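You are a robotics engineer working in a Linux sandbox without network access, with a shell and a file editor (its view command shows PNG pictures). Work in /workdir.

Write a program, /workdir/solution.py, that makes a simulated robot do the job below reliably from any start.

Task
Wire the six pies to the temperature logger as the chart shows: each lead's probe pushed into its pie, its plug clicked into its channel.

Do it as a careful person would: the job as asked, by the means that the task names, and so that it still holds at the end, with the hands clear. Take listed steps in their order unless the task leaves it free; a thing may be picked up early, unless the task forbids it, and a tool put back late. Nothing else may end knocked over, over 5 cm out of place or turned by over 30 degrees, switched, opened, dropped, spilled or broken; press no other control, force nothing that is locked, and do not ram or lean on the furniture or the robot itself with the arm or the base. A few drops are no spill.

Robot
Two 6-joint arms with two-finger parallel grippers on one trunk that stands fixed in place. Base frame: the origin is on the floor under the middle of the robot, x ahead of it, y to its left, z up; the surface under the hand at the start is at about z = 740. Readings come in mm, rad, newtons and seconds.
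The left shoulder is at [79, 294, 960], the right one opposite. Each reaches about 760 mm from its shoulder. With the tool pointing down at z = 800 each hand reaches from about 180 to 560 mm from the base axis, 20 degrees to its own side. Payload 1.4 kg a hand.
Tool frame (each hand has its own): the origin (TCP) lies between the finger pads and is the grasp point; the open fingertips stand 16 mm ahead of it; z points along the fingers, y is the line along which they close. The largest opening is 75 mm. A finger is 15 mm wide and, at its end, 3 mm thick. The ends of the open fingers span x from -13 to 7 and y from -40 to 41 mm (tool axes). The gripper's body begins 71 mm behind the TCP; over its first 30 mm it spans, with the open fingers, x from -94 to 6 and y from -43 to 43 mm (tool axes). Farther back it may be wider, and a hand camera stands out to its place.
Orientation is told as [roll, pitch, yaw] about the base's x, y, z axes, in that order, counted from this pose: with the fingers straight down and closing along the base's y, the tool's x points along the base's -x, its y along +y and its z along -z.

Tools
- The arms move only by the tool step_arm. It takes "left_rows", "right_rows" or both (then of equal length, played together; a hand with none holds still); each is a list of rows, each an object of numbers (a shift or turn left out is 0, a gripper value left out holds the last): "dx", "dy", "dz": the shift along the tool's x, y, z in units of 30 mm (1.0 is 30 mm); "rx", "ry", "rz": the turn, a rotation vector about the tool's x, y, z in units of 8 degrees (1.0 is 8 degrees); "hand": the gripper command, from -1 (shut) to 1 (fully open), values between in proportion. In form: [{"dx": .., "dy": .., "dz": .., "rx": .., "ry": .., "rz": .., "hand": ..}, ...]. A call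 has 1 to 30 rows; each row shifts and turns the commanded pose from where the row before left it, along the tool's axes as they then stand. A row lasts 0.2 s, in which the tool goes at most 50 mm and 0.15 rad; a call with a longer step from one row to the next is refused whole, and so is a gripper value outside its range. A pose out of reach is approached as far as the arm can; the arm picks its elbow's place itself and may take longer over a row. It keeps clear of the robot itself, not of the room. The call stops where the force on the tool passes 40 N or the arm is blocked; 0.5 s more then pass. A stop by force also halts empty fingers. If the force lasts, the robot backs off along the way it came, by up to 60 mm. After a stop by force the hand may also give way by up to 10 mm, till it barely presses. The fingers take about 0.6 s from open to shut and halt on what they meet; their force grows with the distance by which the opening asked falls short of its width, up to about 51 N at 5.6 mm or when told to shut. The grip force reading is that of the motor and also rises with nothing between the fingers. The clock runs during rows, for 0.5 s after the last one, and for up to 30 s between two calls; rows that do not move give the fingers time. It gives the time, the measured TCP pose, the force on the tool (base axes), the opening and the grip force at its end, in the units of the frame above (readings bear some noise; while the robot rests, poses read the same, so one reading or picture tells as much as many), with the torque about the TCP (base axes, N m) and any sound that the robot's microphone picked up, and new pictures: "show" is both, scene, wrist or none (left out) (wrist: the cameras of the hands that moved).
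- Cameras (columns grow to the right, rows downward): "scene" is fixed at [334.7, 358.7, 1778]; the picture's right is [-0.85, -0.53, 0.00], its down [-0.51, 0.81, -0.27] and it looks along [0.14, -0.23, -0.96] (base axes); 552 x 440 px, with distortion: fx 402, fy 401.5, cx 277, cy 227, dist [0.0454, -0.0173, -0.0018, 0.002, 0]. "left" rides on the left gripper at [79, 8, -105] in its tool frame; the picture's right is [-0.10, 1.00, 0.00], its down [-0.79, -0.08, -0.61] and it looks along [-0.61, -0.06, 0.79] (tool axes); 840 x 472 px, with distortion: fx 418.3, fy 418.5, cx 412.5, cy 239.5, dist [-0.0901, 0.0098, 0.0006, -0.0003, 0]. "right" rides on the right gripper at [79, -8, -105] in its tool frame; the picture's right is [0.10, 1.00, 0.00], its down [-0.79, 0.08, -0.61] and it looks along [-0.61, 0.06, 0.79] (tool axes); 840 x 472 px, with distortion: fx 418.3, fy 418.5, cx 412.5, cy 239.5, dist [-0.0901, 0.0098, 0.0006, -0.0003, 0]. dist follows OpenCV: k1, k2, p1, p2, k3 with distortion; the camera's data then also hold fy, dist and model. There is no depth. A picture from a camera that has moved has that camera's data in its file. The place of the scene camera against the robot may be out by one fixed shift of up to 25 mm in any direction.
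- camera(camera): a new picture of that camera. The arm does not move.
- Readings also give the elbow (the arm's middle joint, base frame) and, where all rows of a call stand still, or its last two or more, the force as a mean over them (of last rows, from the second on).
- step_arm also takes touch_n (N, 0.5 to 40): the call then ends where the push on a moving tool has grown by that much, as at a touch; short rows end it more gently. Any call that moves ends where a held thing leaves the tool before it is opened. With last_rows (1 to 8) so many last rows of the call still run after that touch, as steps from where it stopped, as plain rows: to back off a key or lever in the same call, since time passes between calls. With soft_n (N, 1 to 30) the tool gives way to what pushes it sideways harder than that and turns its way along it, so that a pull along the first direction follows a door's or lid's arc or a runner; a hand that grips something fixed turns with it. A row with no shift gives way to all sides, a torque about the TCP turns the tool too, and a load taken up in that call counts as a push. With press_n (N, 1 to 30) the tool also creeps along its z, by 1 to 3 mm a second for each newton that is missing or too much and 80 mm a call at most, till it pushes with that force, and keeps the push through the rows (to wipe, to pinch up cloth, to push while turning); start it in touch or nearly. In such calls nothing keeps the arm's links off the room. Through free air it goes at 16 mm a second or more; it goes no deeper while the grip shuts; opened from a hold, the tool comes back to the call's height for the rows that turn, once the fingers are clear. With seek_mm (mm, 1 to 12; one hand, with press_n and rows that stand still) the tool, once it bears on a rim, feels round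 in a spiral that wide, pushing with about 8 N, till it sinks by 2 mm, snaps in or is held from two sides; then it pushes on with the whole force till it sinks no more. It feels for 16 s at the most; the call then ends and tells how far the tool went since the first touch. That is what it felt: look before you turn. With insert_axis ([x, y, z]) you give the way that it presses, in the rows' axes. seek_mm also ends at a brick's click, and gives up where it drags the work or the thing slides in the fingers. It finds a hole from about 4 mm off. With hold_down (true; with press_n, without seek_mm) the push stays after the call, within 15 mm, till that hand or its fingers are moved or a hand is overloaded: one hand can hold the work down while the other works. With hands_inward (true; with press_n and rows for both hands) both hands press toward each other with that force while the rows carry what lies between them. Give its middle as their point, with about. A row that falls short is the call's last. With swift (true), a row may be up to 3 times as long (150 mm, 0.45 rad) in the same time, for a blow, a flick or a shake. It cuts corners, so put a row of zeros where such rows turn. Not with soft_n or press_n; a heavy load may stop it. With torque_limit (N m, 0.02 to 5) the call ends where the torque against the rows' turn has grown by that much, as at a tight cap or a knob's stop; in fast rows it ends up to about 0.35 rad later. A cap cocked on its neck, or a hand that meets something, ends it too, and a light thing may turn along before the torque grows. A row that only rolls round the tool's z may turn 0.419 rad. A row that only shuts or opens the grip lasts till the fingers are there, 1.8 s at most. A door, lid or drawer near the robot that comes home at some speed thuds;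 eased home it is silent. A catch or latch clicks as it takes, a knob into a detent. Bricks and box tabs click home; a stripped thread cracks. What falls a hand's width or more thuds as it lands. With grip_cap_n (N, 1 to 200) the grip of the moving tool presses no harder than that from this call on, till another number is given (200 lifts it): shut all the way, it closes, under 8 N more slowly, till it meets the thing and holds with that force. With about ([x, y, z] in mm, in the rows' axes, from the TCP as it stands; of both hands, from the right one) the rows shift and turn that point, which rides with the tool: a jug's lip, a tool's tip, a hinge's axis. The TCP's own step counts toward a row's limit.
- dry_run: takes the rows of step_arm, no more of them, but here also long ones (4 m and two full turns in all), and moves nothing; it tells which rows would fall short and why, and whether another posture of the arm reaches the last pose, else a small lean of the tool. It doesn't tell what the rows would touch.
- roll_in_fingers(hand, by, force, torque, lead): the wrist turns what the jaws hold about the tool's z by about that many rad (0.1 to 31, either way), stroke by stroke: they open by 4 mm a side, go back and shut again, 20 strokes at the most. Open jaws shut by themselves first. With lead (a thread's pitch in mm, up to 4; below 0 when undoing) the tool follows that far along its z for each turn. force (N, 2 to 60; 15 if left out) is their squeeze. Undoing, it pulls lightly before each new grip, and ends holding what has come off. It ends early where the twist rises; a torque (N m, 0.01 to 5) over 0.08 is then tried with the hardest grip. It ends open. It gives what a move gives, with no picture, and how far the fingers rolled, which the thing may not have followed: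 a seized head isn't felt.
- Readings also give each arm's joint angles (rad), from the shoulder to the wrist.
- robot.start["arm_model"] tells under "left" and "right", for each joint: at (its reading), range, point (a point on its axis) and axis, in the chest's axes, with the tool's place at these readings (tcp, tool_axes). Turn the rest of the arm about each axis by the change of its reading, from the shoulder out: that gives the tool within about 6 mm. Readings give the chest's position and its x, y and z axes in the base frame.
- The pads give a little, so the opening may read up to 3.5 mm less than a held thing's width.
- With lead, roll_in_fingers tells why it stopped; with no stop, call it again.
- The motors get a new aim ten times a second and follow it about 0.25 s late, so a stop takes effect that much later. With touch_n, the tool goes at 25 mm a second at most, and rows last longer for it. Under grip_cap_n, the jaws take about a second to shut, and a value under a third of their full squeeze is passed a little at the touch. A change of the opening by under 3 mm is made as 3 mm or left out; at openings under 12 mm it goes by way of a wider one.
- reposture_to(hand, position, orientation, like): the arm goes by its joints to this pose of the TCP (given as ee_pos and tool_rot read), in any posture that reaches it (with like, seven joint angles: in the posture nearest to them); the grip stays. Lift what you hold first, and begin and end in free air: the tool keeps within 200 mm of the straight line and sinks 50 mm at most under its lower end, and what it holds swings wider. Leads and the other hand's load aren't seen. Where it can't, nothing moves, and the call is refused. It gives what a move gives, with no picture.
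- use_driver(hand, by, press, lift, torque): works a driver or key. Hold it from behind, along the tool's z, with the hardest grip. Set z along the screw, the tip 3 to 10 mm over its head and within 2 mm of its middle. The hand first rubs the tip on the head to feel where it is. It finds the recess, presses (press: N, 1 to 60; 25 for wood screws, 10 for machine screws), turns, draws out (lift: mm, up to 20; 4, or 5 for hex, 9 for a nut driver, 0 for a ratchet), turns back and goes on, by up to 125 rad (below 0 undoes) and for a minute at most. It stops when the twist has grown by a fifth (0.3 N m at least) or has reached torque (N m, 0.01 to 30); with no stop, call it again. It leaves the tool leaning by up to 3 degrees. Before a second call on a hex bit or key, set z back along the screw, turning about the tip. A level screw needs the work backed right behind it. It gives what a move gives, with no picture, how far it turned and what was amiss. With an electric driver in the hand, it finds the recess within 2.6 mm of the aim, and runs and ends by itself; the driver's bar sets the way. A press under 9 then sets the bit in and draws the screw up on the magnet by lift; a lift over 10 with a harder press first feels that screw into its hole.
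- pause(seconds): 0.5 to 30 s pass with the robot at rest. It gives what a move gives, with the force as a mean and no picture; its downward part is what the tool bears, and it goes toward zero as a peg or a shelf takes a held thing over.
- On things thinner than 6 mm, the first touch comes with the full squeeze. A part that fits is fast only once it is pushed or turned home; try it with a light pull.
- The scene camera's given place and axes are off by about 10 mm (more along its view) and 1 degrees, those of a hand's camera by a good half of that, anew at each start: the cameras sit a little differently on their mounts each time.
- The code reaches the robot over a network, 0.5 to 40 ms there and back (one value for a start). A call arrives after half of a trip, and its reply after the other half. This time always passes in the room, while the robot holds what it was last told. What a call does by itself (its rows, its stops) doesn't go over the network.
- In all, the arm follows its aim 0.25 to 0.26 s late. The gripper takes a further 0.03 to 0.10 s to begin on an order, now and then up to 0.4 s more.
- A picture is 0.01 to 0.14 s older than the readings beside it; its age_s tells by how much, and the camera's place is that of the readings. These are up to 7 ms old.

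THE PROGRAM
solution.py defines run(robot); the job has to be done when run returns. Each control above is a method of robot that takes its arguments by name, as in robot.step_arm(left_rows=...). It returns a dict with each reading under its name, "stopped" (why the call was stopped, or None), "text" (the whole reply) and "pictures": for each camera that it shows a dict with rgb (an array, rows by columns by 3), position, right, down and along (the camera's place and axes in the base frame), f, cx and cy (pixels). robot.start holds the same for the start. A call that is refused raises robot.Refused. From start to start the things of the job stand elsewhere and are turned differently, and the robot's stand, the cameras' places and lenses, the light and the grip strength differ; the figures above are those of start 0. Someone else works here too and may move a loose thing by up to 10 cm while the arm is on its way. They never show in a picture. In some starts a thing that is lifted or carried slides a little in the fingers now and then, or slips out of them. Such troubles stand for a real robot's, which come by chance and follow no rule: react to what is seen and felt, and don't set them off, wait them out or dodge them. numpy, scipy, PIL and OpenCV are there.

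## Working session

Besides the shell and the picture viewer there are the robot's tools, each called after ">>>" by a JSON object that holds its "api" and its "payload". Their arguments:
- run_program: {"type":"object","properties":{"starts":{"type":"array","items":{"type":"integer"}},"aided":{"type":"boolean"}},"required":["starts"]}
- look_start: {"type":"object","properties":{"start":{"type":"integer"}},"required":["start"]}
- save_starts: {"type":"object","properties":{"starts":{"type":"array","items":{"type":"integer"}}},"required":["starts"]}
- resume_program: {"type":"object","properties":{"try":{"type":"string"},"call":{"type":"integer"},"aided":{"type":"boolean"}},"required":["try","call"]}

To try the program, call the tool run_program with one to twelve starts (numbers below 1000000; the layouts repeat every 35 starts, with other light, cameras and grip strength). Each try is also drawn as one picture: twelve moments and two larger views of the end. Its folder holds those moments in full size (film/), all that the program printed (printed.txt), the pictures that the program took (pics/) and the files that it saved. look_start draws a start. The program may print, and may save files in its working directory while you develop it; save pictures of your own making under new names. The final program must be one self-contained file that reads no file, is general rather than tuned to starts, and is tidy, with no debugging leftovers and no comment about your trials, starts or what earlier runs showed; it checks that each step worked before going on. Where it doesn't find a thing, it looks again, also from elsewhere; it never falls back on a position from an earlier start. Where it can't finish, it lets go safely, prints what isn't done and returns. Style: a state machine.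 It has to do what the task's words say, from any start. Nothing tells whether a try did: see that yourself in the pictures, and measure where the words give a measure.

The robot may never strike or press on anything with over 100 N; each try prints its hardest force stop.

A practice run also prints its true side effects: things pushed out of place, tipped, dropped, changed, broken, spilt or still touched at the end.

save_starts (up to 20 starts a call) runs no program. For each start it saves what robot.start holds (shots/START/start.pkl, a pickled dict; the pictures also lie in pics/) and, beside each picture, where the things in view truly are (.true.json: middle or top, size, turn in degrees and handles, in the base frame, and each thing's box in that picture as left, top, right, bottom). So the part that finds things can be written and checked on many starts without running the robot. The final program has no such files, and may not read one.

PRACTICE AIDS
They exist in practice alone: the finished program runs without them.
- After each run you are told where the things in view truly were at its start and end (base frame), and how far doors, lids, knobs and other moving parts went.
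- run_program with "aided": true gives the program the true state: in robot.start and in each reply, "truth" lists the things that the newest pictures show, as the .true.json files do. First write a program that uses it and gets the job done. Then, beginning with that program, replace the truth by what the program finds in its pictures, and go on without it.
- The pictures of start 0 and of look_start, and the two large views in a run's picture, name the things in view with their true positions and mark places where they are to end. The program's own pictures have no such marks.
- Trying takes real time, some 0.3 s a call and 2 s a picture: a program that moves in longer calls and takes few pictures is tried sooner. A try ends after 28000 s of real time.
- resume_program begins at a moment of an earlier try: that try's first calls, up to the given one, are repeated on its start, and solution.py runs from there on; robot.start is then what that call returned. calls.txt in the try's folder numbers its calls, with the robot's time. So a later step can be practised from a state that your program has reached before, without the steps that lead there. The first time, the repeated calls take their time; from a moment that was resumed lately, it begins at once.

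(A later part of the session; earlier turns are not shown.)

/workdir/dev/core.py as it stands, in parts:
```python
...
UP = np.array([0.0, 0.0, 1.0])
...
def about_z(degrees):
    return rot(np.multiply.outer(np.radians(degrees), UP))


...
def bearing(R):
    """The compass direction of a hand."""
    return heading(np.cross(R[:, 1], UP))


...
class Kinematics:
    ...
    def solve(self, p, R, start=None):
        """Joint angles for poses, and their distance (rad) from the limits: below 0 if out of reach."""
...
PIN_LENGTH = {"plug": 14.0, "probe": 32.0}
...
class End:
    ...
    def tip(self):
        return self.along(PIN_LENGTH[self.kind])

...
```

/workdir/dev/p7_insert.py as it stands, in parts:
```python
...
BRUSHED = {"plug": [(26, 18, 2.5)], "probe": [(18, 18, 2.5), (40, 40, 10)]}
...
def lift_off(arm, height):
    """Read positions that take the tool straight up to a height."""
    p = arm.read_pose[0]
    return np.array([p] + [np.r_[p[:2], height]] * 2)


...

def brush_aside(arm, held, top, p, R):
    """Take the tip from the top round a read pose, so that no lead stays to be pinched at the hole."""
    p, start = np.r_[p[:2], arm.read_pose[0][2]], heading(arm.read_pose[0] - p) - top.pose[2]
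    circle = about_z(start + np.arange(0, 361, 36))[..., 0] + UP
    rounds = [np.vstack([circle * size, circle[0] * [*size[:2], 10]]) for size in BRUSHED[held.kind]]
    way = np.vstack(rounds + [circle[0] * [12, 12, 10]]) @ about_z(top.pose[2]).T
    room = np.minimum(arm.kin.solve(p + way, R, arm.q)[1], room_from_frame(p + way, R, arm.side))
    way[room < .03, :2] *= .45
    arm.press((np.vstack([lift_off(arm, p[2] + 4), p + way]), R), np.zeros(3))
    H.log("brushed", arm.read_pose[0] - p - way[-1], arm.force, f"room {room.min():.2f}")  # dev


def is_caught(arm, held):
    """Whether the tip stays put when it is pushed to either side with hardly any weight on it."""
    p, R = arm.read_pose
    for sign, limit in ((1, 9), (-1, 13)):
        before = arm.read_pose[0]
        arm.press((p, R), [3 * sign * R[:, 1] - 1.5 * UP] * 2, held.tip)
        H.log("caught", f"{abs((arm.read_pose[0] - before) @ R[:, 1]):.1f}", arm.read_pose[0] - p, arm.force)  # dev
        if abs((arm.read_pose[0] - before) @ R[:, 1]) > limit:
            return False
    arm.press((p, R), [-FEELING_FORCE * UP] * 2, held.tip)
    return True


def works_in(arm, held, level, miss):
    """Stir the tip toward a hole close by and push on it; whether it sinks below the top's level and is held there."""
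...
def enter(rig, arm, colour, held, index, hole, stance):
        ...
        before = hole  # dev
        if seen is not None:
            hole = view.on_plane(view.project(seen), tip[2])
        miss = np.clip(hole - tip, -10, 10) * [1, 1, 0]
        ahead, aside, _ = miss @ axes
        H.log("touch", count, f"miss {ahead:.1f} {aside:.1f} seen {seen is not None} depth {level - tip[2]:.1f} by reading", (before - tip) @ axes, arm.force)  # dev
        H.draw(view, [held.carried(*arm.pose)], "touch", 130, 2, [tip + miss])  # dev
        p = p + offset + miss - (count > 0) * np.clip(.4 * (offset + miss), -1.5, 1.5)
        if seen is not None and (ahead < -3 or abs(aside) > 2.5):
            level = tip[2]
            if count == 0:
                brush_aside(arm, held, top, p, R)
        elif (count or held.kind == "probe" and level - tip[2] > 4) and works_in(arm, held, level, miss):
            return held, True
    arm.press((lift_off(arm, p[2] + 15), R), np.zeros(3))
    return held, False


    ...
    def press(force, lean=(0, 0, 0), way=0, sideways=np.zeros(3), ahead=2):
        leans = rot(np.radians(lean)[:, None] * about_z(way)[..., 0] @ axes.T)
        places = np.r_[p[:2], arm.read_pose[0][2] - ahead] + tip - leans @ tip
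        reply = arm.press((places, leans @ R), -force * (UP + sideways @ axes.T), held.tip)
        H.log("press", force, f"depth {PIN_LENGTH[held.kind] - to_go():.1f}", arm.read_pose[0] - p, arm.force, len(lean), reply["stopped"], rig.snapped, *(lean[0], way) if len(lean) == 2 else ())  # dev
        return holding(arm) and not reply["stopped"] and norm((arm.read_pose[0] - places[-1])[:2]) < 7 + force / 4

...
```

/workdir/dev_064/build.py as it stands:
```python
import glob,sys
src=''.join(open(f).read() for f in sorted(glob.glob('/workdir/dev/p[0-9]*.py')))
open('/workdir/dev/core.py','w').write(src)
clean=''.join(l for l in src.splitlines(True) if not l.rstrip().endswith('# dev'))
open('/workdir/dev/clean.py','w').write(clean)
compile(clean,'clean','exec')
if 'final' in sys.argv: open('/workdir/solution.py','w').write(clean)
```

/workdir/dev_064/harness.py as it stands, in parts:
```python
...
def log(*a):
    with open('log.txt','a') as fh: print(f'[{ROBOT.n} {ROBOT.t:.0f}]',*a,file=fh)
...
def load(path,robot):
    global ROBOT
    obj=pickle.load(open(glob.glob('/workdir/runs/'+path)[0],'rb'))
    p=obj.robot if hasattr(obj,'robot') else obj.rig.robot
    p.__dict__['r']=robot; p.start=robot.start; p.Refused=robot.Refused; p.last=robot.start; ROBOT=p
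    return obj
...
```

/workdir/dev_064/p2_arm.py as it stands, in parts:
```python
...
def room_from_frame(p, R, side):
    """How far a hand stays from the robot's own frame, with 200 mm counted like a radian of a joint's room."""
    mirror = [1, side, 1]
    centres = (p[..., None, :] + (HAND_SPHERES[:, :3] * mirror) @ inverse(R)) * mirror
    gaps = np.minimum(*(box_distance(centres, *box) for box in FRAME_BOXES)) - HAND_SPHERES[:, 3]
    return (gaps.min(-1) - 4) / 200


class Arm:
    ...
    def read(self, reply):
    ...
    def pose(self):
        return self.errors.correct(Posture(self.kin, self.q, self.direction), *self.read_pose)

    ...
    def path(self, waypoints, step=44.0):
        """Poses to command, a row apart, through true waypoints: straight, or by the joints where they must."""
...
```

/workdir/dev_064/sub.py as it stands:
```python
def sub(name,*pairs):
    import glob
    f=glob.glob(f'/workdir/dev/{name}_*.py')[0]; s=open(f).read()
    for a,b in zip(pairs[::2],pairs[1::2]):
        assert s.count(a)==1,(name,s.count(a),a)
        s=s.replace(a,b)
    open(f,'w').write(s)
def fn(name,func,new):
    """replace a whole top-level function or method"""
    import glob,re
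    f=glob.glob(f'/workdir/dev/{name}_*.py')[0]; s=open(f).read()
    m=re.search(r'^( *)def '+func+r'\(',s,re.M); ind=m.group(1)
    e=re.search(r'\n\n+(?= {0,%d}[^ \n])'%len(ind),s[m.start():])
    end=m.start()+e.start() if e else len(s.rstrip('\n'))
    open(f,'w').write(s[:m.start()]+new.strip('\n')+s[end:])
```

```bash
cd /workdir; cp -r dev dev_065; python3 - <<'E'
import sys; sys.path.insert(0,'/workdir/dev')
from sub import *
s=open('dev/p7_insert.py').read()
a=s.index('def brush_aside'); b=s.index('def is_caught')
s=s[:a]+'''def brush_aside(arm, held, top, p, R):
    """Take the tip round the read pose at which it touches a hole's mouth, so that no lead stays to be pinched there.

    It comes back from high above, so as not to bring along a lead that has slipped under it."""
    sizes, circle = BRUSHED[held.kind], about_z(bearing(R) - top.pose[2] + np.arange(0, 361, 36))[..., 0] + UP
    rounds = [np.vstack([circle * size, circle[0] * [*size[:2], 10]]) for size in sizes]
    arch = np.array([[1, 1, .6], [1, 1, 1], [.8, .8, 1], [.4, .4, 1], [0, 0, 1], [0, 0, .8], [0, 0, .5]])
    back = arch * circle[0] * [*sizes[-1][:2], 1.4 * PIN_LENGTH[held.kind]]
    way = np.vstack(rounds + [back]) @ about_z(top.pose[2]).T
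    cramped = np.minimum(arm.kin.solve(p + way, R, arm.q)[1], room_from_frame(p + way, R, arm.side)) < .03
    way[cramped] = np.minimum(way[cramped] * [.45, .45, 1], 24)
    arm.press((np.vstack([lift_off(arm, p[2] + 4), p + way]), R), np.zeros(3))
    H.log("brushed", arm.read_pose[0] - p - way[-1], arm.force, "cramped", np.flatnonzero(cramped).tolist())  # dev


'''+s[b:]
old='''        if seen is not None and (ahead < -3 or abs(aside) > 2.5):
            level = tip[2]
            if count == 0:
                brush_aside(arm, held, top, p, R)
        elif (count or held.kind == "probe" and level - tip[2] > 4) and works_in(arm, held, level, miss):
            return held, True
'''
new='''        beside = seen is not None and (ahead < -3 or abs(aside) > 2.5)
        level = tip[2] if beside else level
        if count == 0:
            brush_aside(arm, held, top, np.r_[p[:2], arm.read_pose[0][2] + max(level - tip[2], 0)], R)
        elif not beside and works_in(arm, held, level, miss):
            return held, True
'''
assert old in s
open('dev/p7_insert.py','w').write(s.replace(old,new))
E
grep -n "def drive" -A42 dev/p2_arm.py; grep -n "def joints_for" -A8 dev/p2_arm.py; grep -n "def bearing" -A5 dev/p*.py; python3 dev/build.py; cat tmp/stub_full.py; cat runs/06[25]_*/log.txt | grep brushed | sed 's/.*room //' | sort -n | awk '{a[NR]=$1} END{print a[1],a[int(NR*.02)],a[int(NR*.1)],a[int(NR*.3)],a[int(NR*.5)]}'
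```

```text
255:    def drive(self, paths, opening=None, contact=False, resume=True, **options):
256-        """Play paths of one or both arms; the last call's reply.
257-
258-        Unless contact is meant, a stop is Trouble, and a call that ends early for another reason is resumed once."""
259-        before = {arm: arm.commanded for arm in paths}
260-        paths = {arm: arm.in_short_steps(path) for arm, path in paths.items()}
261-        count = min(max(map(len, paths.values())), 30)
262-        rows = {arm.name + "_rows": arm.rows((path + path[-1:] * count)[:count], opening) for arm, path in paths.items()}
263-        reply = self.robot.step_arm(**rows, **options)
264-        for arm in self.arms:
265-            arm.read(reply)
266-        self.snapped |= "snap" in reply["text"]
267-        self.popped |= "pop" in reply["text"]
268-        rest, fell_short = {}, False
269-        for arm, path in paths.items():
270-            (p, R), played = arm.read_pose, [before[arm]] + path[:count]
271-            gaps = [max(norm(p - aim_p), 220 * norm(rotvec(R.T @ aim_R))) for aim_p, aim_R in played]
272-            rest[arm] = path[count:]
273-            arm.in_step &= arm.name + " hand out of reach" not in reply["text"]
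274-            if reply["stopped"] or not contact and gaps[-1] > 20:
275-                H.log("RESYNC", arm.name, reply["stopped"], p - played[-1][0], [l for l in reply["text"].split("\n") if "[" not in l and "width" not in l and "force:" not in l])  # dev
276-                arm.commanded, arm.in_step, arm.sag = arm.read_pose, False, arm.sag * bool(reply["stopped"])
277-                rest[arm], fell_short = path[np.argmin(gaps):] * resume, True
278-            elif not contact:
279-                way = np.tanh((arm.joints_for(played[-1]) - arm.joints_for(played[-2])) / STICKING)
280-                arm.learn_sag(way, float(np.abs(way).max() > .5))
281-        if reply["stopped"] and not contact:
282-            raise Trouble(reply["stopped"])
283-        rest = {arm: path for arm, path in rest.items() if path and not reply["stopped"]}
284-        return self.drive(rest, opening, contact, resume and not fell_short, **options) if rest else reply
285-
286-    @property
287-    def holes(self):
288-        """Pies A to F, then sockets 1 to 6."""
289-        return self.holes_at(self.tin, self.logger)
290-
291-    @staticmethod
292-    def holes_at(tin, logger):
293-        return np.vstack([placed(PIE_GRID, tin, PIE_Z), placed(SOCKET_ROW, logger, SOCKET_Z)])
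294-
295-    def boxes(self):
296-        """Pose, lowest and highest corner of the tin, its pies, the logger and the chart behind it."""
297-        return [(self.tin, [-96, -128, TABLE_Z], [81, 128, 777]), (self.tin, [-74, -115, 777], [74, 115, 795]),
149:    def joints_for(self, pose):
150-        return self.kin.solve(*pose, self.q)[0]
151-
152-    def learn_sag(self, way, trust):
153-        """Note how far the joints hang from their aims, having last moved the given way (-1 to 1)."""
154-        trailing = self.joints_for(self.commanded) - self.joints_for(self.read_pose)
155-        self.sag = self.sag + trust * (trailing - STICKING * way - self.sag)
156-
157-    def reading_near(self, p, R):
dev/p1_geom.py:72:def bearing(R):
dev/p1_geom.py-73-    """The compass direction of a hand."""
dev/p1_geom.py-74-    return heading(np.cross(R[:, 1], UP))
dev/p1_geom.py-75-
dev/p1_geom.py-76-
dev/p1_geom.py-77-def leaning(yaw, tilt):
import sys; sys.path.insert(0,'/workdir/dev')
from core import *
import harness as H
H.STOP=lambda job: job.state=='choose' and (sum(t.failures for t in job.tasks)>=5 or H.ROBOT.t>1300)
-0.19 -0.03 0.12 0.33 0.43
```

```bash
cd /workdir; cp tmp/stub_full.py solution.py; python3 -c "
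import sys; sys.path.insert(0,'dev')
from core import *
import harness as H, pickle, glob
job=pickle.load(open(glob.glob('runs/065_start1064/ck/*purple_probe_push.pkl')[0],'rb'))
H.log=print
arm=job.arm
def fake(pose,f): print((pose[0]-arm.read_pose[0]).round().astype(int).tolist())
arm.press=fake
brush_aside(arm,job.held,job.rig.tops[0],*arm.read_pose)
"
```

```text
[[0, 0, 0], [0, 0, 4], [0, 0, 4], [17, 6, 2], [10, 15, 2], [0, 18, 2], [-11, 14, 2], [-17, 5, 2], [-17, -6, 2], [-10, -15, 2], [0, -18, 2], [11, -14, 2], [17, -5, 2], [17, 6, 2], [17, 6, 10], [38, 13, 10], [23, 33, 10], [-1, 40, 10], [-24, 32, 10], [-38, 11, 10], [-38, -13, 10], [-23, -33, 10], [1, -40, 10], [24, -32, 10], [38, -11, 10], [38, 13, 10], [38, 13, 10], [38, 13, 27], [38, 13, 45], [30, 11, 45], [15, 5, 45], [0, 0, 45], [0, 0, 36], [0, 0, 22]]
brushed [  0.    0.  -22.4] [ 0.3 -1.2  3.9] cramped []
```

>>> {"api": "run_program", "payload": {"starts": [642,650,655,668,671,1064,1067,647,1024,606,592,544], "aided": true}}

```text
start 642: the program ran to its end; ended at 1011 s after 1088 calls; force stops 0; side effects: none; picture: runs/066_start642/film.png
truly, at the start (base frame, mm): red lead middle [474.0, 350.0, 743.0]; red probe middle [359.0, 439.0, 746.0], turned -122.0 degrees; red plug middle [364.0, 391.0, 746.0], turned -125.0 degrees; blue lead middle [487.0, 319.0, 744.0]; blue probe middle [358.0, 350.0, 746.0], turned -95.0 degrees; blue plug middle [358.0, 313.0, 746.0], turned -99.0 degrees; green lead middle [483.0, 187.0, 743.0]; green probe middle [373.0, 264.0, 746.0], turned -117.0 degrees; green plug middle [362.0, 227.0, 746.0], turned -117.0 degrees; black lead middle [652.0, -192.0, 742.0]; black probe middle [535.0, -177.0, 746.0], turned -71.0 degrees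; black plug middle [553.0, -212.0, 746.0], turned -71.0 degrees; white lead middle [464.0, -174.0, 742.0]; white probe middle [339.0, -154.0, 746.0], turned -58.0 degrees; white plug middle [364.0, -183.0, 746.0], turned -58.0 degrees; purple lead middle [575.0, -448.0, 743.0]
truly, at the end (base frame, mm): red lead middle [518.0, 108.0, 829.0]; red probe middle [401.0, 122.0, 798.0], turned -102.0 degrees; red plug middle [591.0, 45.0, 807.0], turned -21.0 degrees; blue lead middle [570.0, 53.0, 835.0]; blue probe middle [483.0, 120.0, 798.0], turned -100.0 degrees; blue plug middle [586.0, -26.0, 807.0], turned -86.0 degrees; green lead middle [519.0, 103.0, 826.0]; green probe middle [399.0, 40.0, 798.0], turned 160.0 degrees; green plug middle [595.0, 117.0, 807.0], turned -92.0 degrees; black lead middle [555.0, 22.0, 856.0]; black probe middle [481.0, 38.0, 798.0], turned -59.0 degrees; black plug middle [593.0, 81.0, 807.0], turned -36.0 degrees; white lead middle [526.0, -21.0, 819.0]; white probe middle [397.0, -42.0, 798.0], turned -61.0 degrees; white plug middle [588.0, 9.0, 807.0], turned -46.0 degrees; purple lead middle [541.0, -58.0, 821.0]
all six pies are wired

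start 650: the program ran to its end; ended at 1014 s after 1100 calls; force stops 0; side effects: none; picture: runs/066_start650/film.png
truly, at the start (base frame, mm): red lead middle [422.0, 410.0, 743.0]; red probe middle [290.0, 437.0, 746.0], turned -93.0 degrees; red plug middle [294.0, 398.0, 746.0], turned -93.0 degrees; blue lead middle [436.0, 336.0, 743.0]; blue probe middle [302.0, 336.0, 746.0], turned -82.0 degrees; blue plug middle [313.0, 300.0, 746.0], turned -82.0 degrees; green lead middle [498.0, 179.0, 743.0]; green probe middle [397.0, 266.0, 746.0], turned -122.0 degrees; green plug middle [381.0, 230.0, 746.0], turned -122.0 degrees; black lead middle [540.0, -189.0, 743.0]; black probe middle [407.0, -172.0, 746.0], turned -89.0 degrees; black plug middle [414.0, -210.0, 746.0], turned -89.0 degrees; white lead middle [545.0, -268.0, 743.0]; white probe middle [413.0, -288.0, 746.0], turned -73.0 degrees; white plug middle [430.0, -322.0, 746.0], turned -73.0 degrees; purple lead middle [526.0, -383.0, 743.0]
truly, at the end (base frame, mm): red lead middle [369.0, 88.0, 831.0]; red probe middle [281.0, 106.0, 798.0], turned -159.0 degrees; red plug middle [442.0, 38.0, 807.0], turned 131.0 degrees; blue lead middle [452.0, 33.0, 839.0]; blue probe middle [363.0, 103.0, 798.0], turned -109.0 degrees; blue plug middle [447.0, -34.0, 807.0], turned -96.0 degrees; green lead middle [386.0, 85.0, 829.0]; green probe middle [278.0, 24.0, 798.0], turned -131.0 degrees; green plug middle [437.0, 109.0, 807.0], turned -80.0 degrees; black lead middle [411.0, 109.0, 815.0]; black probe middle [360.0, 21.0, 798.0], turned -48.0 degrees; black plug middle [440.0, 74.0, 807.0], turned -24.0 degrees; white lead middle [387.0, 22.0, 831.0]; white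 probe middle [275.0, -58.0, 798.0], turned -26.0 degrees; white plug middle [445.0, 2.0, 807.0], turned -52.0 degrees; purple lead middle [411.0, -66.0, 819.0]
all six pies are wired

start 655: the program ran to its end; ended at 999 s after 1082 calls; force stops 0; side effects: none; picture: runs/066_start655/film.png
truly, at the start (base frame, mm): red lead middle [409.0, 408.0, 743.0]; red probe middle [276.0, 397.0, 746.0], turned -77.0 degrees; red plug middle [290.0, 361.0, 746.0], turned -77.0 degrees; blue lead middle [473.0, 222.0, 743.0]; blue probe middle [355.0, 286.0, 746.0], turned -111.0 degrees; blue plug middle [348.0, 250.0, 746.0], turned -107.0 degrees; green lead middle [359.0, 193.0, 743.0]; green probe middle [226.0, 207.0, 746.0], turned -87.0 degrees; green plug middle [233.0, 169.0, 746.0], turned -87.0 degrees; black lead middle [492.0, -253.0, 742.0]; black probe middle [389.0, -210.0, 746.0], turned -112.0 degrees; black plug middle [381.0, -247.0, 746.0], turned -112.0 degrees; white lead middle [434.0, -347.0, 743.0]; white probe middle [303.0, -317.0, 746.0], turned -94.0 degrees; white plug middle [306.0, -356.0, 746.0], turned -94.0 degrees; purple lead middle [505.0, -468.0, 743.0]
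truly, at the end (base frame, mm): red lead middle [339.0, 39.0, 820.0]; red probe middle [241.0, 62.0, 798.0], turned -168.0 degrees; red plug middle [424.0, 9.0, 807.0], turned 36.0 degrees; blue lead middle [418.0, -10.0, 830.0]; blue probe middle [323.0, 58.0, 798.0], turned -116.0 degrees; blue plug middle [420.0, -64.0, 807.0], turned -52.0 degrees; green lead middle [335.0, 51.0, 821.0]; green probe middle [237.0, -20.0, 798.0], turned 158.0 degrees; green plug middle [427.0, 80.0, 807.0], turned -103.0 degrees; black lead middle [390.0, 72.0, 821.0]; black probe middle [319.0, -24.0, 798.0], turned -56.0 degrees; black plug middle [425.0, 44.0, 807.0], turned -50.0 degrees; white lead middle [346.0, -24.0, 825.0]; white probe middle [234.0, -102.0, 798.0], turned -62.0 degrees; white plug middle [422.0, -28.0, 807.0], turned -38.0 degrees; purple lead middle [395.0, -146.0, 829.0]
all six pies are wired

start 668: the program ran to its end; ended at 1012 s after 1092 calls; force stops 0; side effects: none; picture: runs/066_start668/film.png
truly, at the start (base frame, mm): red lead middle [463.0, 359.0, 743.0]; red probe middle [332.0, 412.0, 746.0], turned -104.0 degrees; red plug middle [342.0, 370.0, 746.0], turned -108.0 degrees; blue lead middle [519.0, 331.0, 744.0]; blue probe middle [382.0, 302.0, 746.0], turned -75.0 degrees; blue plug middle [423.0, 250.0, 746.0], turned -63.0 degrees; green lead middle [434.0, 129.0, 743.0]; green probe middle [308.0, 166.0, 746.0], turned -104.0 degrees; green plug middle [305.0, 128.0, 746.0], turned -104.0 degrees; black lead middle [551.0, -160.0, 743.0]; black probe middle [426.0, -209.0, 746.0], turned -60.0 degrees; black plug middle [451.0, -239.0, 746.0], turned -60.0 degrees; white lead middle [404.0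, -294.0, 743.0]; white probe middle [270.0, -289.0, 746.0], turned -84.0 degrees; white plug middle [280.0, -326.0, 746.0], turned -84.0 degrees; purple lead middle [438.0, -464.0, 743.0]
truly, at the end (base frame, mm): red lead middle [373.0, 26.0, 826.0]; red probe middle [279.0, 50.0, 798.0], turned -163.0 degrees; red plug middle [454.0, -16.0, 807.0], turned 65.0 degrees; blue lead middle [446.0, -34.0, 840.0]; blue probe middle [361.0, 48.0, 798.0], turned -114.0 degrees; blue plug middle [440.0, -86.0, 807.0], turned -80.0 degrees; green lead middle [398.0, 18.0, 828.0]; green probe middle [277.0, -32.0, 798.0], turned 161.0 degrees; green plug middle [469.0, 55.0, 807.0], turned -104.0 degrees; black lead middle [442.0, 45.0, 808.0]; black probe middle [359.0, -34.0, 798.0], turned -58.0 degrees; black plug middle [462.0, 20.0, 807.0], turned -95.0 degrees; white lead middle [385.0, -34.0, 828.0]; white probe middle [275.0, -114.0, 798.0], turned -52.0 degrees; white plug middle [447.0, -51.0, 807.0], turned -40.0 degrees; purple lead middle [408.0, -125.0, 818.0]
all six pies are wired

start 671: the program ran to its end; ended at 1331 s after 1385 calls; force stops 1, the hardest at 40 N; side effects: none; picture: runs/066_start671/film.png
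truly, at the start (base frame, mm): red lead middle [476.0, 477.0, 747.0]; red probe middle [350.0, 519.0, 746.0], turned -101.0 degrees; red plug middle [349.0, 480.0, 746.0], turned -102.0 degrees; blue lead middle [560.0, 496.0, 743.0]; blue probe middle [436.0, 446.0, 746.0], turned -60.0 degrees; blue plug middle [461.0, 417.0, 746.0], turned -60.0 degrees; green lead middle [467.0, 415.0, 743.0]; green probe middle [343.0, 362.0, 746.0], turned -59.0 degrees; green plug middle [368.0, 333.0, 746.0], turned -58.0 degrees; black lead middle [616.0, -81.0, 743.0]; black probe middle [483.0, -89.0, 746.0], turned -80.0 degrees; black plug middle [495.0, -125.0, 746.0], turned -80.0 degrees; white lead middle [632.0, -158.0, 743.0]; white probe middle [500.0, -186.0, 746.0], turned -68.0 degrees; white plug middle [520.0, -219.0, 746.0], turned -68.0 degrees; purple lead middle [508.0, -251.0, 742.0]
truly, at the end (base frame, mm): red lead middle [468.0, 460.0, 744.0]; red probe middle [351.0, 520.0, 746.0], turned -105.0 degrees; blue lead middle [548.0, 229.0, 832.0]; blue probe middle [476.0, 159.0, 798.0], turned -92.0 degrees; green lead middle [486.0, 180.0, 812.0]; green probe middle [397.0, 75.0, 798.0], turned 137.0 degrees; green plug middle [550.0, 210.0, 807.0], turned -112.0 degrees; black lead middle [487.0, 175.0, 808.0]; black probe middle [479.0, 77.0, 798.0], turned -48.0 degrees; black plug middle [557.0, 174.0, 807.0], turned 47.0 degrees; white lead middle [503.0, 93.0, 832.0]; white probe middle [400.0, -7.0, 798.0], turned -62.0 degrees; white plug middle [570.0, 103.0, 807.0], turned -36.0 degrees; purple lead middle [576.0, -26.0, 828.0]; purple probe middle [482.0, -5.0, 798.0], turned -99.0 degrees; purple plug middle [583.0, 33.0, 807.0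], turned -76.0 degrees
enter: the black plug does not find its hole
enter: the black plug does not find its hole
pick: the fingers did not close on the blue probe alone
not done: the blue plug, the red probe, the red plug

start 1064: the program ran to its end; ended at 963 s after 1060 calls; force stops 0; side effects: none; picture: runs/066_start1064/film.png
truly, at the start (base frame, mm): red lead middle [548.0, 406.0, 743.0]; red probe middle [414.0, 399.0, 746.0], turned -79.0 degrees; red plug middle [427.0, 363.0, 746.0], turned -79.0 degrees; blue lead middle [463.0, 213.0, 743.0]; blue probe middle [329.0, 226.0, 746.0], turned -87.0 degrees; blue plug middle [337.0, 188.0, 746.0], turned -87.0 degrees; green lead middle [590.0, 133.0, 742.0]; green probe middle [486.0, 137.0, 746.0], turned -86.0 degrees; green plug middle [495.0, 99.0, 746.0], turned -86.0 degrees; black lead middle [507.0, -284.0, 743.0]; black probe middle [379.0, -244.0, 746.0], turned -99.0 degrees; black plug middle [379.0, -283.0, 746.0], turned -99.0 degrees; white lead middle [402.0, -384.0, 743.0]; white probe middle [297.0, -300.0, 746.0], turned -120.0 degrees; white plug middle [283.0, -336.0, 746.0], turned -120.0 degrees; purple lead middle [479.0, -544.0, 743.0]
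truly, at the end (base frame, mm): red lead middle [458.0, -41.0, 837.0]; red probe middle [350.0, 10.0, 798.0], turned -120.0 degrees; red plug middle [520.0, -51.0, 807.0], turned -83.0 degrees; blue lead middle [522.0, -28.0, 856.0]; blue probe middle [432.0, 7.0, 798.0], turned -114.0 degrees; blue plug middle [519.0, -122.0, 807.0], turned 13.0 degrees; green lead middle [473.0, -11.0, 836.0]; green probe middle [347.0, -72.0, 798.0], turned -155.0 degrees; green plug middle [521.0, 21.0, 807.0], turned -134.0 degrees; black lead middle [500.0, 12.0, 815.0]; black probe middle [429.0, -75.0, 798.0], turned -64.0 degrees; black plug middle [520.0, -15.0, 807.0], turned -39.0 degrees; white lead middle [461.0, -130.0, 809.0]; white probe middle [345.0, -154.0, 798.0], turned -60.0 degrees; white plug middle [520.0, -87.0, 807.0], turned -21.0 degrees; purple lead middle [534.0, -180.0, 829.0]
all six pies are wired

start 1067: the program ran to its end; ended at 1007 s after 1055 calls; force stops 0; side effects: none; picture: runs/066_start1067/film.png
truly, at the start (base frame, mm): red lead middle [463.0, 435.0, 743.0]; red probe middle [329.0, 451.0, 746.0], turned -88.0 degrees; red plug middle [336.0, 413.0, 746.0], turned -88.0 degrees; blue lead middle [467.0, 363.0, 743.0]; blue probe middle [334.0, 368.0, 746.0], turned -84.0 degrees; blue plug middle [344.0, 331.0, 746.0], turned -84.0 degrees; green lead middle [475.0, 279.0, 743.0]; green probe middle [346.0, 242.0, 746.0], turned -65.0 degrees; green plug middle [367.0, 210.0, 746.0], turned -65.0 degrees; black lead middle [441.0, -189.0, 743.0]; black probe middle [317.0, -138.0, 746.0], turned -104.0 degrees; black plug middle [314.0, -176.0, 746.0], turned -104.0 degrees; white lead middle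 [358.0, -271.0, 743.0]; white probe middle [224.0, -265.0, 746.0], turned -84.0 degrees; white plug middle [234.0, -302.0, 746.0], turned -84.0 degrees; purple lead middle [423.0, -429.0, 743.0]
truly, at the end (base frame, mm): red lead middle [361.0, 78.0, 839.0]; red probe middle [252.0, 117.0, 798.0], turned -156.0 degrees; red plug middle [425.0, 47.0, 807.0], turned 41.0 degrees; blue lead middle [420.0, 56.0, 834.0]; blue probe middle [334.0, 118.0, 798.0], turned -119.0 degrees; blue plug middle [428.0, -25.0, 807.0], turned 44.0 degrees; green lead middle [352.0, 28.0, 831.0]; green probe middle [253.0, 35.0, 798.0], turned 104.0 degrees; green plug middle [423.0, 119.0, 807.0], turned -134.0 degrees; black lead middle [385.0, 123.0, 815.0]; black probe middle [335.0, 36.0, 798.0], turned -17.0 degrees; black plug middle [424.0, 83.0, 807.0], turned -25.0 degrees; white lead middle [367.0, -8.0, 817.0]; white probe middle [254.0, -47.0, 798.0], turned -18.0 degrees; white plug middle [426.0, 11.0, 807.0], turned -35.0 degrees; purple lead middle [401.0, -56.0, 822.0]
all six pies are wired

start 647: the program ran to its end; ended at 994 s after 1067 calls; force stops 1, the hardest at 40 N; side effects: none; picture: runs/066_start647/film.png
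truly, at the start (base frame, mm): red lead middle [462.0, 435.0, 743.0]; red probe middle [329.0, 451.0, 746.0], turned -88.0 degrees; red plug middle [336.0, 413.0, 746.0], turned -88.0 degrees; blue lead middle [467.0, 363.0, 743.0]; blue probe middle [333.0, 368.0, 746.0], turned -84.0 degrees; blue plug middle [343.0, 331.0, 746.0], turned -84.0 degrees; green lead middle [474.0, 279.0, 743.0]; green probe middle [346.0, 242.0, 746.0], turned -65.0 degrees; green plug middle [367.0, 210.0, 746.0], turned -65.0 degrees; black lead middle [441.0, -189.0, 743.0]; black probe middle [317.0, -138.0, 746.0], turned -104.0 degrees; black plug middle [314.0, -176.0, 746.0], turned -104.0 degrees; white lead middle [358.0, -270.0, 743.0]; white probe middle [224.0, -265.0, 746.0], turned -84.0 degrees; white plug middle [234.0, -302.0, 746.0], turned -84.0 degrees; purple lead middle [424.0, -428.0, 743.0]
truly, at the end (base frame, mm): red lead middle [329.0, 18.0, 842.0]; red probe middle [252.0, 117.0, 798.0], turned -159.0 degrees; red plug middle [425.0, 47.0, 807.0], turned -29.0 degrees; blue lead middle [398.0, 23.0, 827.0]; blue probe middle [334.0, 118.0, 798.0], turned -110.0 degrees; blue plug middle [428.0, -25.0, 807.0], turned -46.0 degrees; green lead middle [354.0, 27.0, 835.0]; green probe middle [253.0, 35.0, 798.0], turned 105.0 degrees; green plug middle [423.0, 119.0, 807.0], turned -109.0 degrees; black lead middle [388.0, 123.0, 814.0]; black probe middle [335.0, 36.0, 798.0], turned -46.0 degrees; black plug middle [424.0, 83.0, 807.0], turned -26.0 degrees; white lead middle [371.0, 33.0, 833.0]; white probe middle [254.0, -47.0, 798.0], turned -18.0 degrees; white plug middle [427.0, 11.0, 807.0], turned -47.0 degrees; purple lead middle [403.0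, -64.0, 815.0]
all six pies are wired

start 1024: the program ran to its end; ended at 992 s after 1090 calls; force stops 0; side effects: none; picture: runs/066_start1024/film.png
truly, at the start (base frame, mm): red lead middle [462.0, 472.0, 743.0]; red probe middle [330.0, 446.0, 746.0], turned -71.0 degrees; red plug middle [348.0, 412.0, 746.0], turned -71.0 degrees; blue lead middle [550.0, 265.0, 743.0]; blue probe middle [450.0, 354.0, 746.0], turned -123.0 degrees; blue plug middle [434.0, 319.0, 746.0], turned -123.0 degrees; green lead middle [565.0, 187.0, 748.0]; green probe middle [445.0, 242.0, 746.0], turned -112.0 degrees; green plug middle [437.0, 204.0, 746.0], turned -112.0 degrees; black lead middle [523.0, -217.0, 743.0]; black probe middle [393.0, -183.0, 746.0], turned -96.0 degrees; black plug middle [395.0, -222.0, 746.0], turned -96.0 degrees; white lead middle [437.0, -298.0, 743.0]; white probe middle [305.0, -275.0, 746.0], turned -91.0 degrees; white plug middle [310.0, -313.0, 746.0], turned -91.0 degrees; purple lead middle [611.0, -400.0, 743.0]
truly, at the end (base frame, mm): red lead middle [463.0, 89.0, 839.0]; red probe middle [348.0, 119.0, 798.0], turned -106.0 degrees; red plug middle [526.0, 52.0, 807.0], turned 18.0 degrees; blue lead middle [523.0, 49.0, 828.0]; blue probe middle [430.0, 115.0, 798.0], turned -101.0 degrees; blue plug middle [529.0, -19.0, 807.0], turned -99.0 degrees; green lead middle [451.0, 38.0, 845.0]; green probe middle [344.0, 37.0, 798.0], turned 157.0 degrees; green plug middle [522.0, 124.0, 807.0], turned -97.0 degrees; black lead middle [482.0, 123.0, 814.0]; black probe middle [426.0, 33.0, 798.0], turned -52.0 degrees; black plug middle [524.0, 88.0, 807.0], turned -21.0 degrees; white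 lead middle [452.0, 32.0, 829.0]; white probe middle [340.0, -44.0, 798.0], turned -23.0 degrees; white plug middle [528.0, 17.0, 807.0], turned -37.0 degrees; purple lead middle [488.0, -53.0, 821.0]
all six pies are wired

start 606: the program ran to its end; ended at 1030 s after 1096 calls; force stops 0; side effects: none; picture: runs/066_start606/film.png
truly, at the start (base frame, mm): red lead middle [447.0, 508.0, 743.0]; red probe middle [317.0, 476.0, 746.0], turned -68.0 degrees; red plug middle [337.0, 443.0, 746.0], turned -68.0 degrees; blue lead middle [442.0, 279.0, 743.0]; blue probe middle [329.0, 343.0, 746.0], turned -120.0 degrees; blue plug middle [315.0, 307.0, 746.0], turned -120.0 degrees; green lead middle [549.0, 191.0, 743.0]; green probe middle [429.0, 236.0, 746.0], turned -114.0 degrees; green plug middle [419.0, 199.0, 746.0], turned -114.0 degrees; black lead middle [512.0, -219.0, 742.0]; black probe middle [420.0, -198.0, 746.0], turned -104.0 degrees; black plug middle [416.0, -237.0, 746.0], turned -104.0 degrees; white lead middle [379.0, -239.0, 743.0]; white probe middle [266.0, -167.0, 746.0], turned -114.0 degrees; white plug middle [256.0, -205.0, 746.0], turned -114.0 degrees; purple lead middle [542.0, -317.0, 743.0]
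truly, at the end (base frame, mm): red lead middle [390.0, 76.0, 820.0]; red plug middle [468.0, 38.0, 807.0], turned 70.0 degrees; blue lead middle [453.0, 57.0, 837.0]; blue probe middle [357.0, 100.0, 798.0], turned -110.0 degrees; blue plug middle [469.0, -34.0, 807.0], turned -44.0 degrees; green lead middle [367.0, 87.0, 831.0]; green probe middle [278.0, 15.0, 798.0], turned 138.0 degrees; green plug middle [466.0, 110.0, 807.0], turned -96.0 degrees; black lead middle [439.0, 93.0, 818.0]; black probe middle [360.0, 18.0, 798.0], turned -55.0 degrees; black plug middle [467.0, 74.0, 807.0], turned -10.0 degrees; white lead middle [398.0, -18.0, 811.0]; white probe middle [281.0, -67.0, 798.0], turned -55.0 degrees; white plug middle [469.0, 2.0, 807.0], turned -7.0 degrees; purple lead middle [444.0, -77.0, 809.0]; purple probe middle [362.0, -64.0, 798.0], turned -94.0 degrees
all six pies are wired

start 592: the program ran to its end; ended at 994 s after 1062 calls; force stops 0; side effects: none; picture: runs/066_start592/film.png
truly, at the start (base frame, mm): red lead middle [505.0, 410.0, 743.0]; red probe middle [369.0, 424.0, 746.0], turned -90.0 degrees; red plug middle [383.0, 391.0, 746.0], turned -82.0 degrees; blue lead middle [502.0, 374.0, 743.0]; blue probe middle [366.0, 339.0, 746.0], turned -68.0 degrees; blue plug middle [398.0, 310.0, 746.0], turned -73.0 degrees; green lead middle [517.0, 200.0, 743.0]; green probe middle [385.0, 222.0, 746.0], turned -91.0 degrees; green plug middle [390.0, 183.0, 746.0], turned -91.0 degrees; black lead middle [417.0, -197.0, 743.0]; black probe middle [287.0, -163.0, 746.0], turned -96.0 degrees; black plug middle [289.0, -201.0, 746.0], turned -96.0 degrees; white lead middle [506.0, -323.0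, 743.0]; white probe middle [386.0, -262.0, 746.0], turned -108.0 degrees; white plug middle [380.0, -300.0, 746.0], turned -108.0 degrees; purple lead middle [556.0, -442.0, 743.0]
truly, at the end (base frame, mm): red lead middle [457.0, 69.0, 827.0]; red probe middle [333.0, 103.0, 798.0], turned 29.0 degrees; red plug middle [529.0, 44.0, 807.0], turned -133.0 degrees; blue lead middle [480.0, 40.0, 816.0]; blue probe middle [415.0, 108.0, 798.0], turned -139.0 degrees; blue plug middle [531.0, -28.0, 807.0], turned 160.0 degrees; green lead middle [450.0, 93.0, 828.0]; green probe middle [338.0, 21.0, 798.0], turned 151.0 degrees; green plug middle [527.0, 116.0, 807.0], turned -93.0 degrees; black lead middle [486.0, 111.0, 806.0]; black probe middle [419.0, 26.0, 798.0], turned -52.0 degrees; black plug middle [528.0, 80.0, 807.0], turned 37.0 degrees; white lead middle [454.0, 23.0, 825.0]; white probe middle [342.0, -61.0, 798.0], turned -62.0 degrees; white plug middle [530.0, 8.0, 807.0], turned -11.0 degrees; purple lead middle [486.0, -59.0, 820.0]
all six pies are wired

start 544: the program ran to its end; ended at 1029 s after 1143 calls; force stops 0; side effects: none; picture: runs/066_start544/film.png
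truly, at the start (base frame, mm): red lead middle [384.0, 367.0, 743.0]; red probe middle [267.0, 433.0, 746.0], turned -111.0 degrees; red plug middle [260.0, 395.0, 746.0], turned -111.0 degrees; blue lead middle [402.0, 318.0, 744.0]; blue probe middle [272.0, 345.0, 746.0], turned -102.0 degrees; blue plug middle [275.0, 314.0, 746.0], turned -94.0 degrees; green lead middle [487.0, 127.0, 743.0]; green probe middle [390.0, 219.0, 746.0], turned -125.0 degrees; green plug middle [373.0, 184.0, 746.0], turned -125.0 degrees; black lead middle [388.0, -176.0, 743.0]; black probe middle [254.0, -187.0, 746.0], turned -77.0 degrees; black plug middle [269.0, -222.0, 746.0], turned -77.0 degrees; white lead middle [452.0, -241.0, 743.0]; white probe middle [321.0, -270.0, 746.0], turned -69.0 degrees; white plug middle [340.0, -304.0, 746.0], turned -69.0 degrees; purple lead middle [465.0, -354.0, 743.0]
truly, at the end (base frame, mm): red lead middle [395.0, 70.0, 830.0]; red probe middle [297.0, 83.0, 798.0], turned -150.0 degrees; red plug middle [467.0, 6.0, 807.0], turned 128.0 degrees; blue lead middle [467.0, 5.0, 831.0]; blue probe middle [379.0, 79.0, 798.0], turned -111.0 degrees; blue plug middle [468.0, -67.0, 807.0], turned -77.0 degrees; green lead middle [407.0, 60.0, 828.0]; green probe middle [293.0, 1.0, 798.0], turned 177.0 degrees; green plug middle [466.0, 77.0, 807.0], turned -91.0 degrees; black lead middle [451.0, 75.0, 819.0]; black probe middle [375.0, -3.0, 798.0], turned -21.0 degrees; black plug middle [467.0, 41.0, 807.0], turned -30.0 degrees; white lead middle [396.0, -9.0, 828.0]; white probe middle [289.0, -81.0, 798.0], turned -28.0 degrees; white plug middle [467.0, -30.0, 807.0], turned -10.0 degrees; purple lead middle [428.0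, -97.0, 819.0]
all six pies are wired
```

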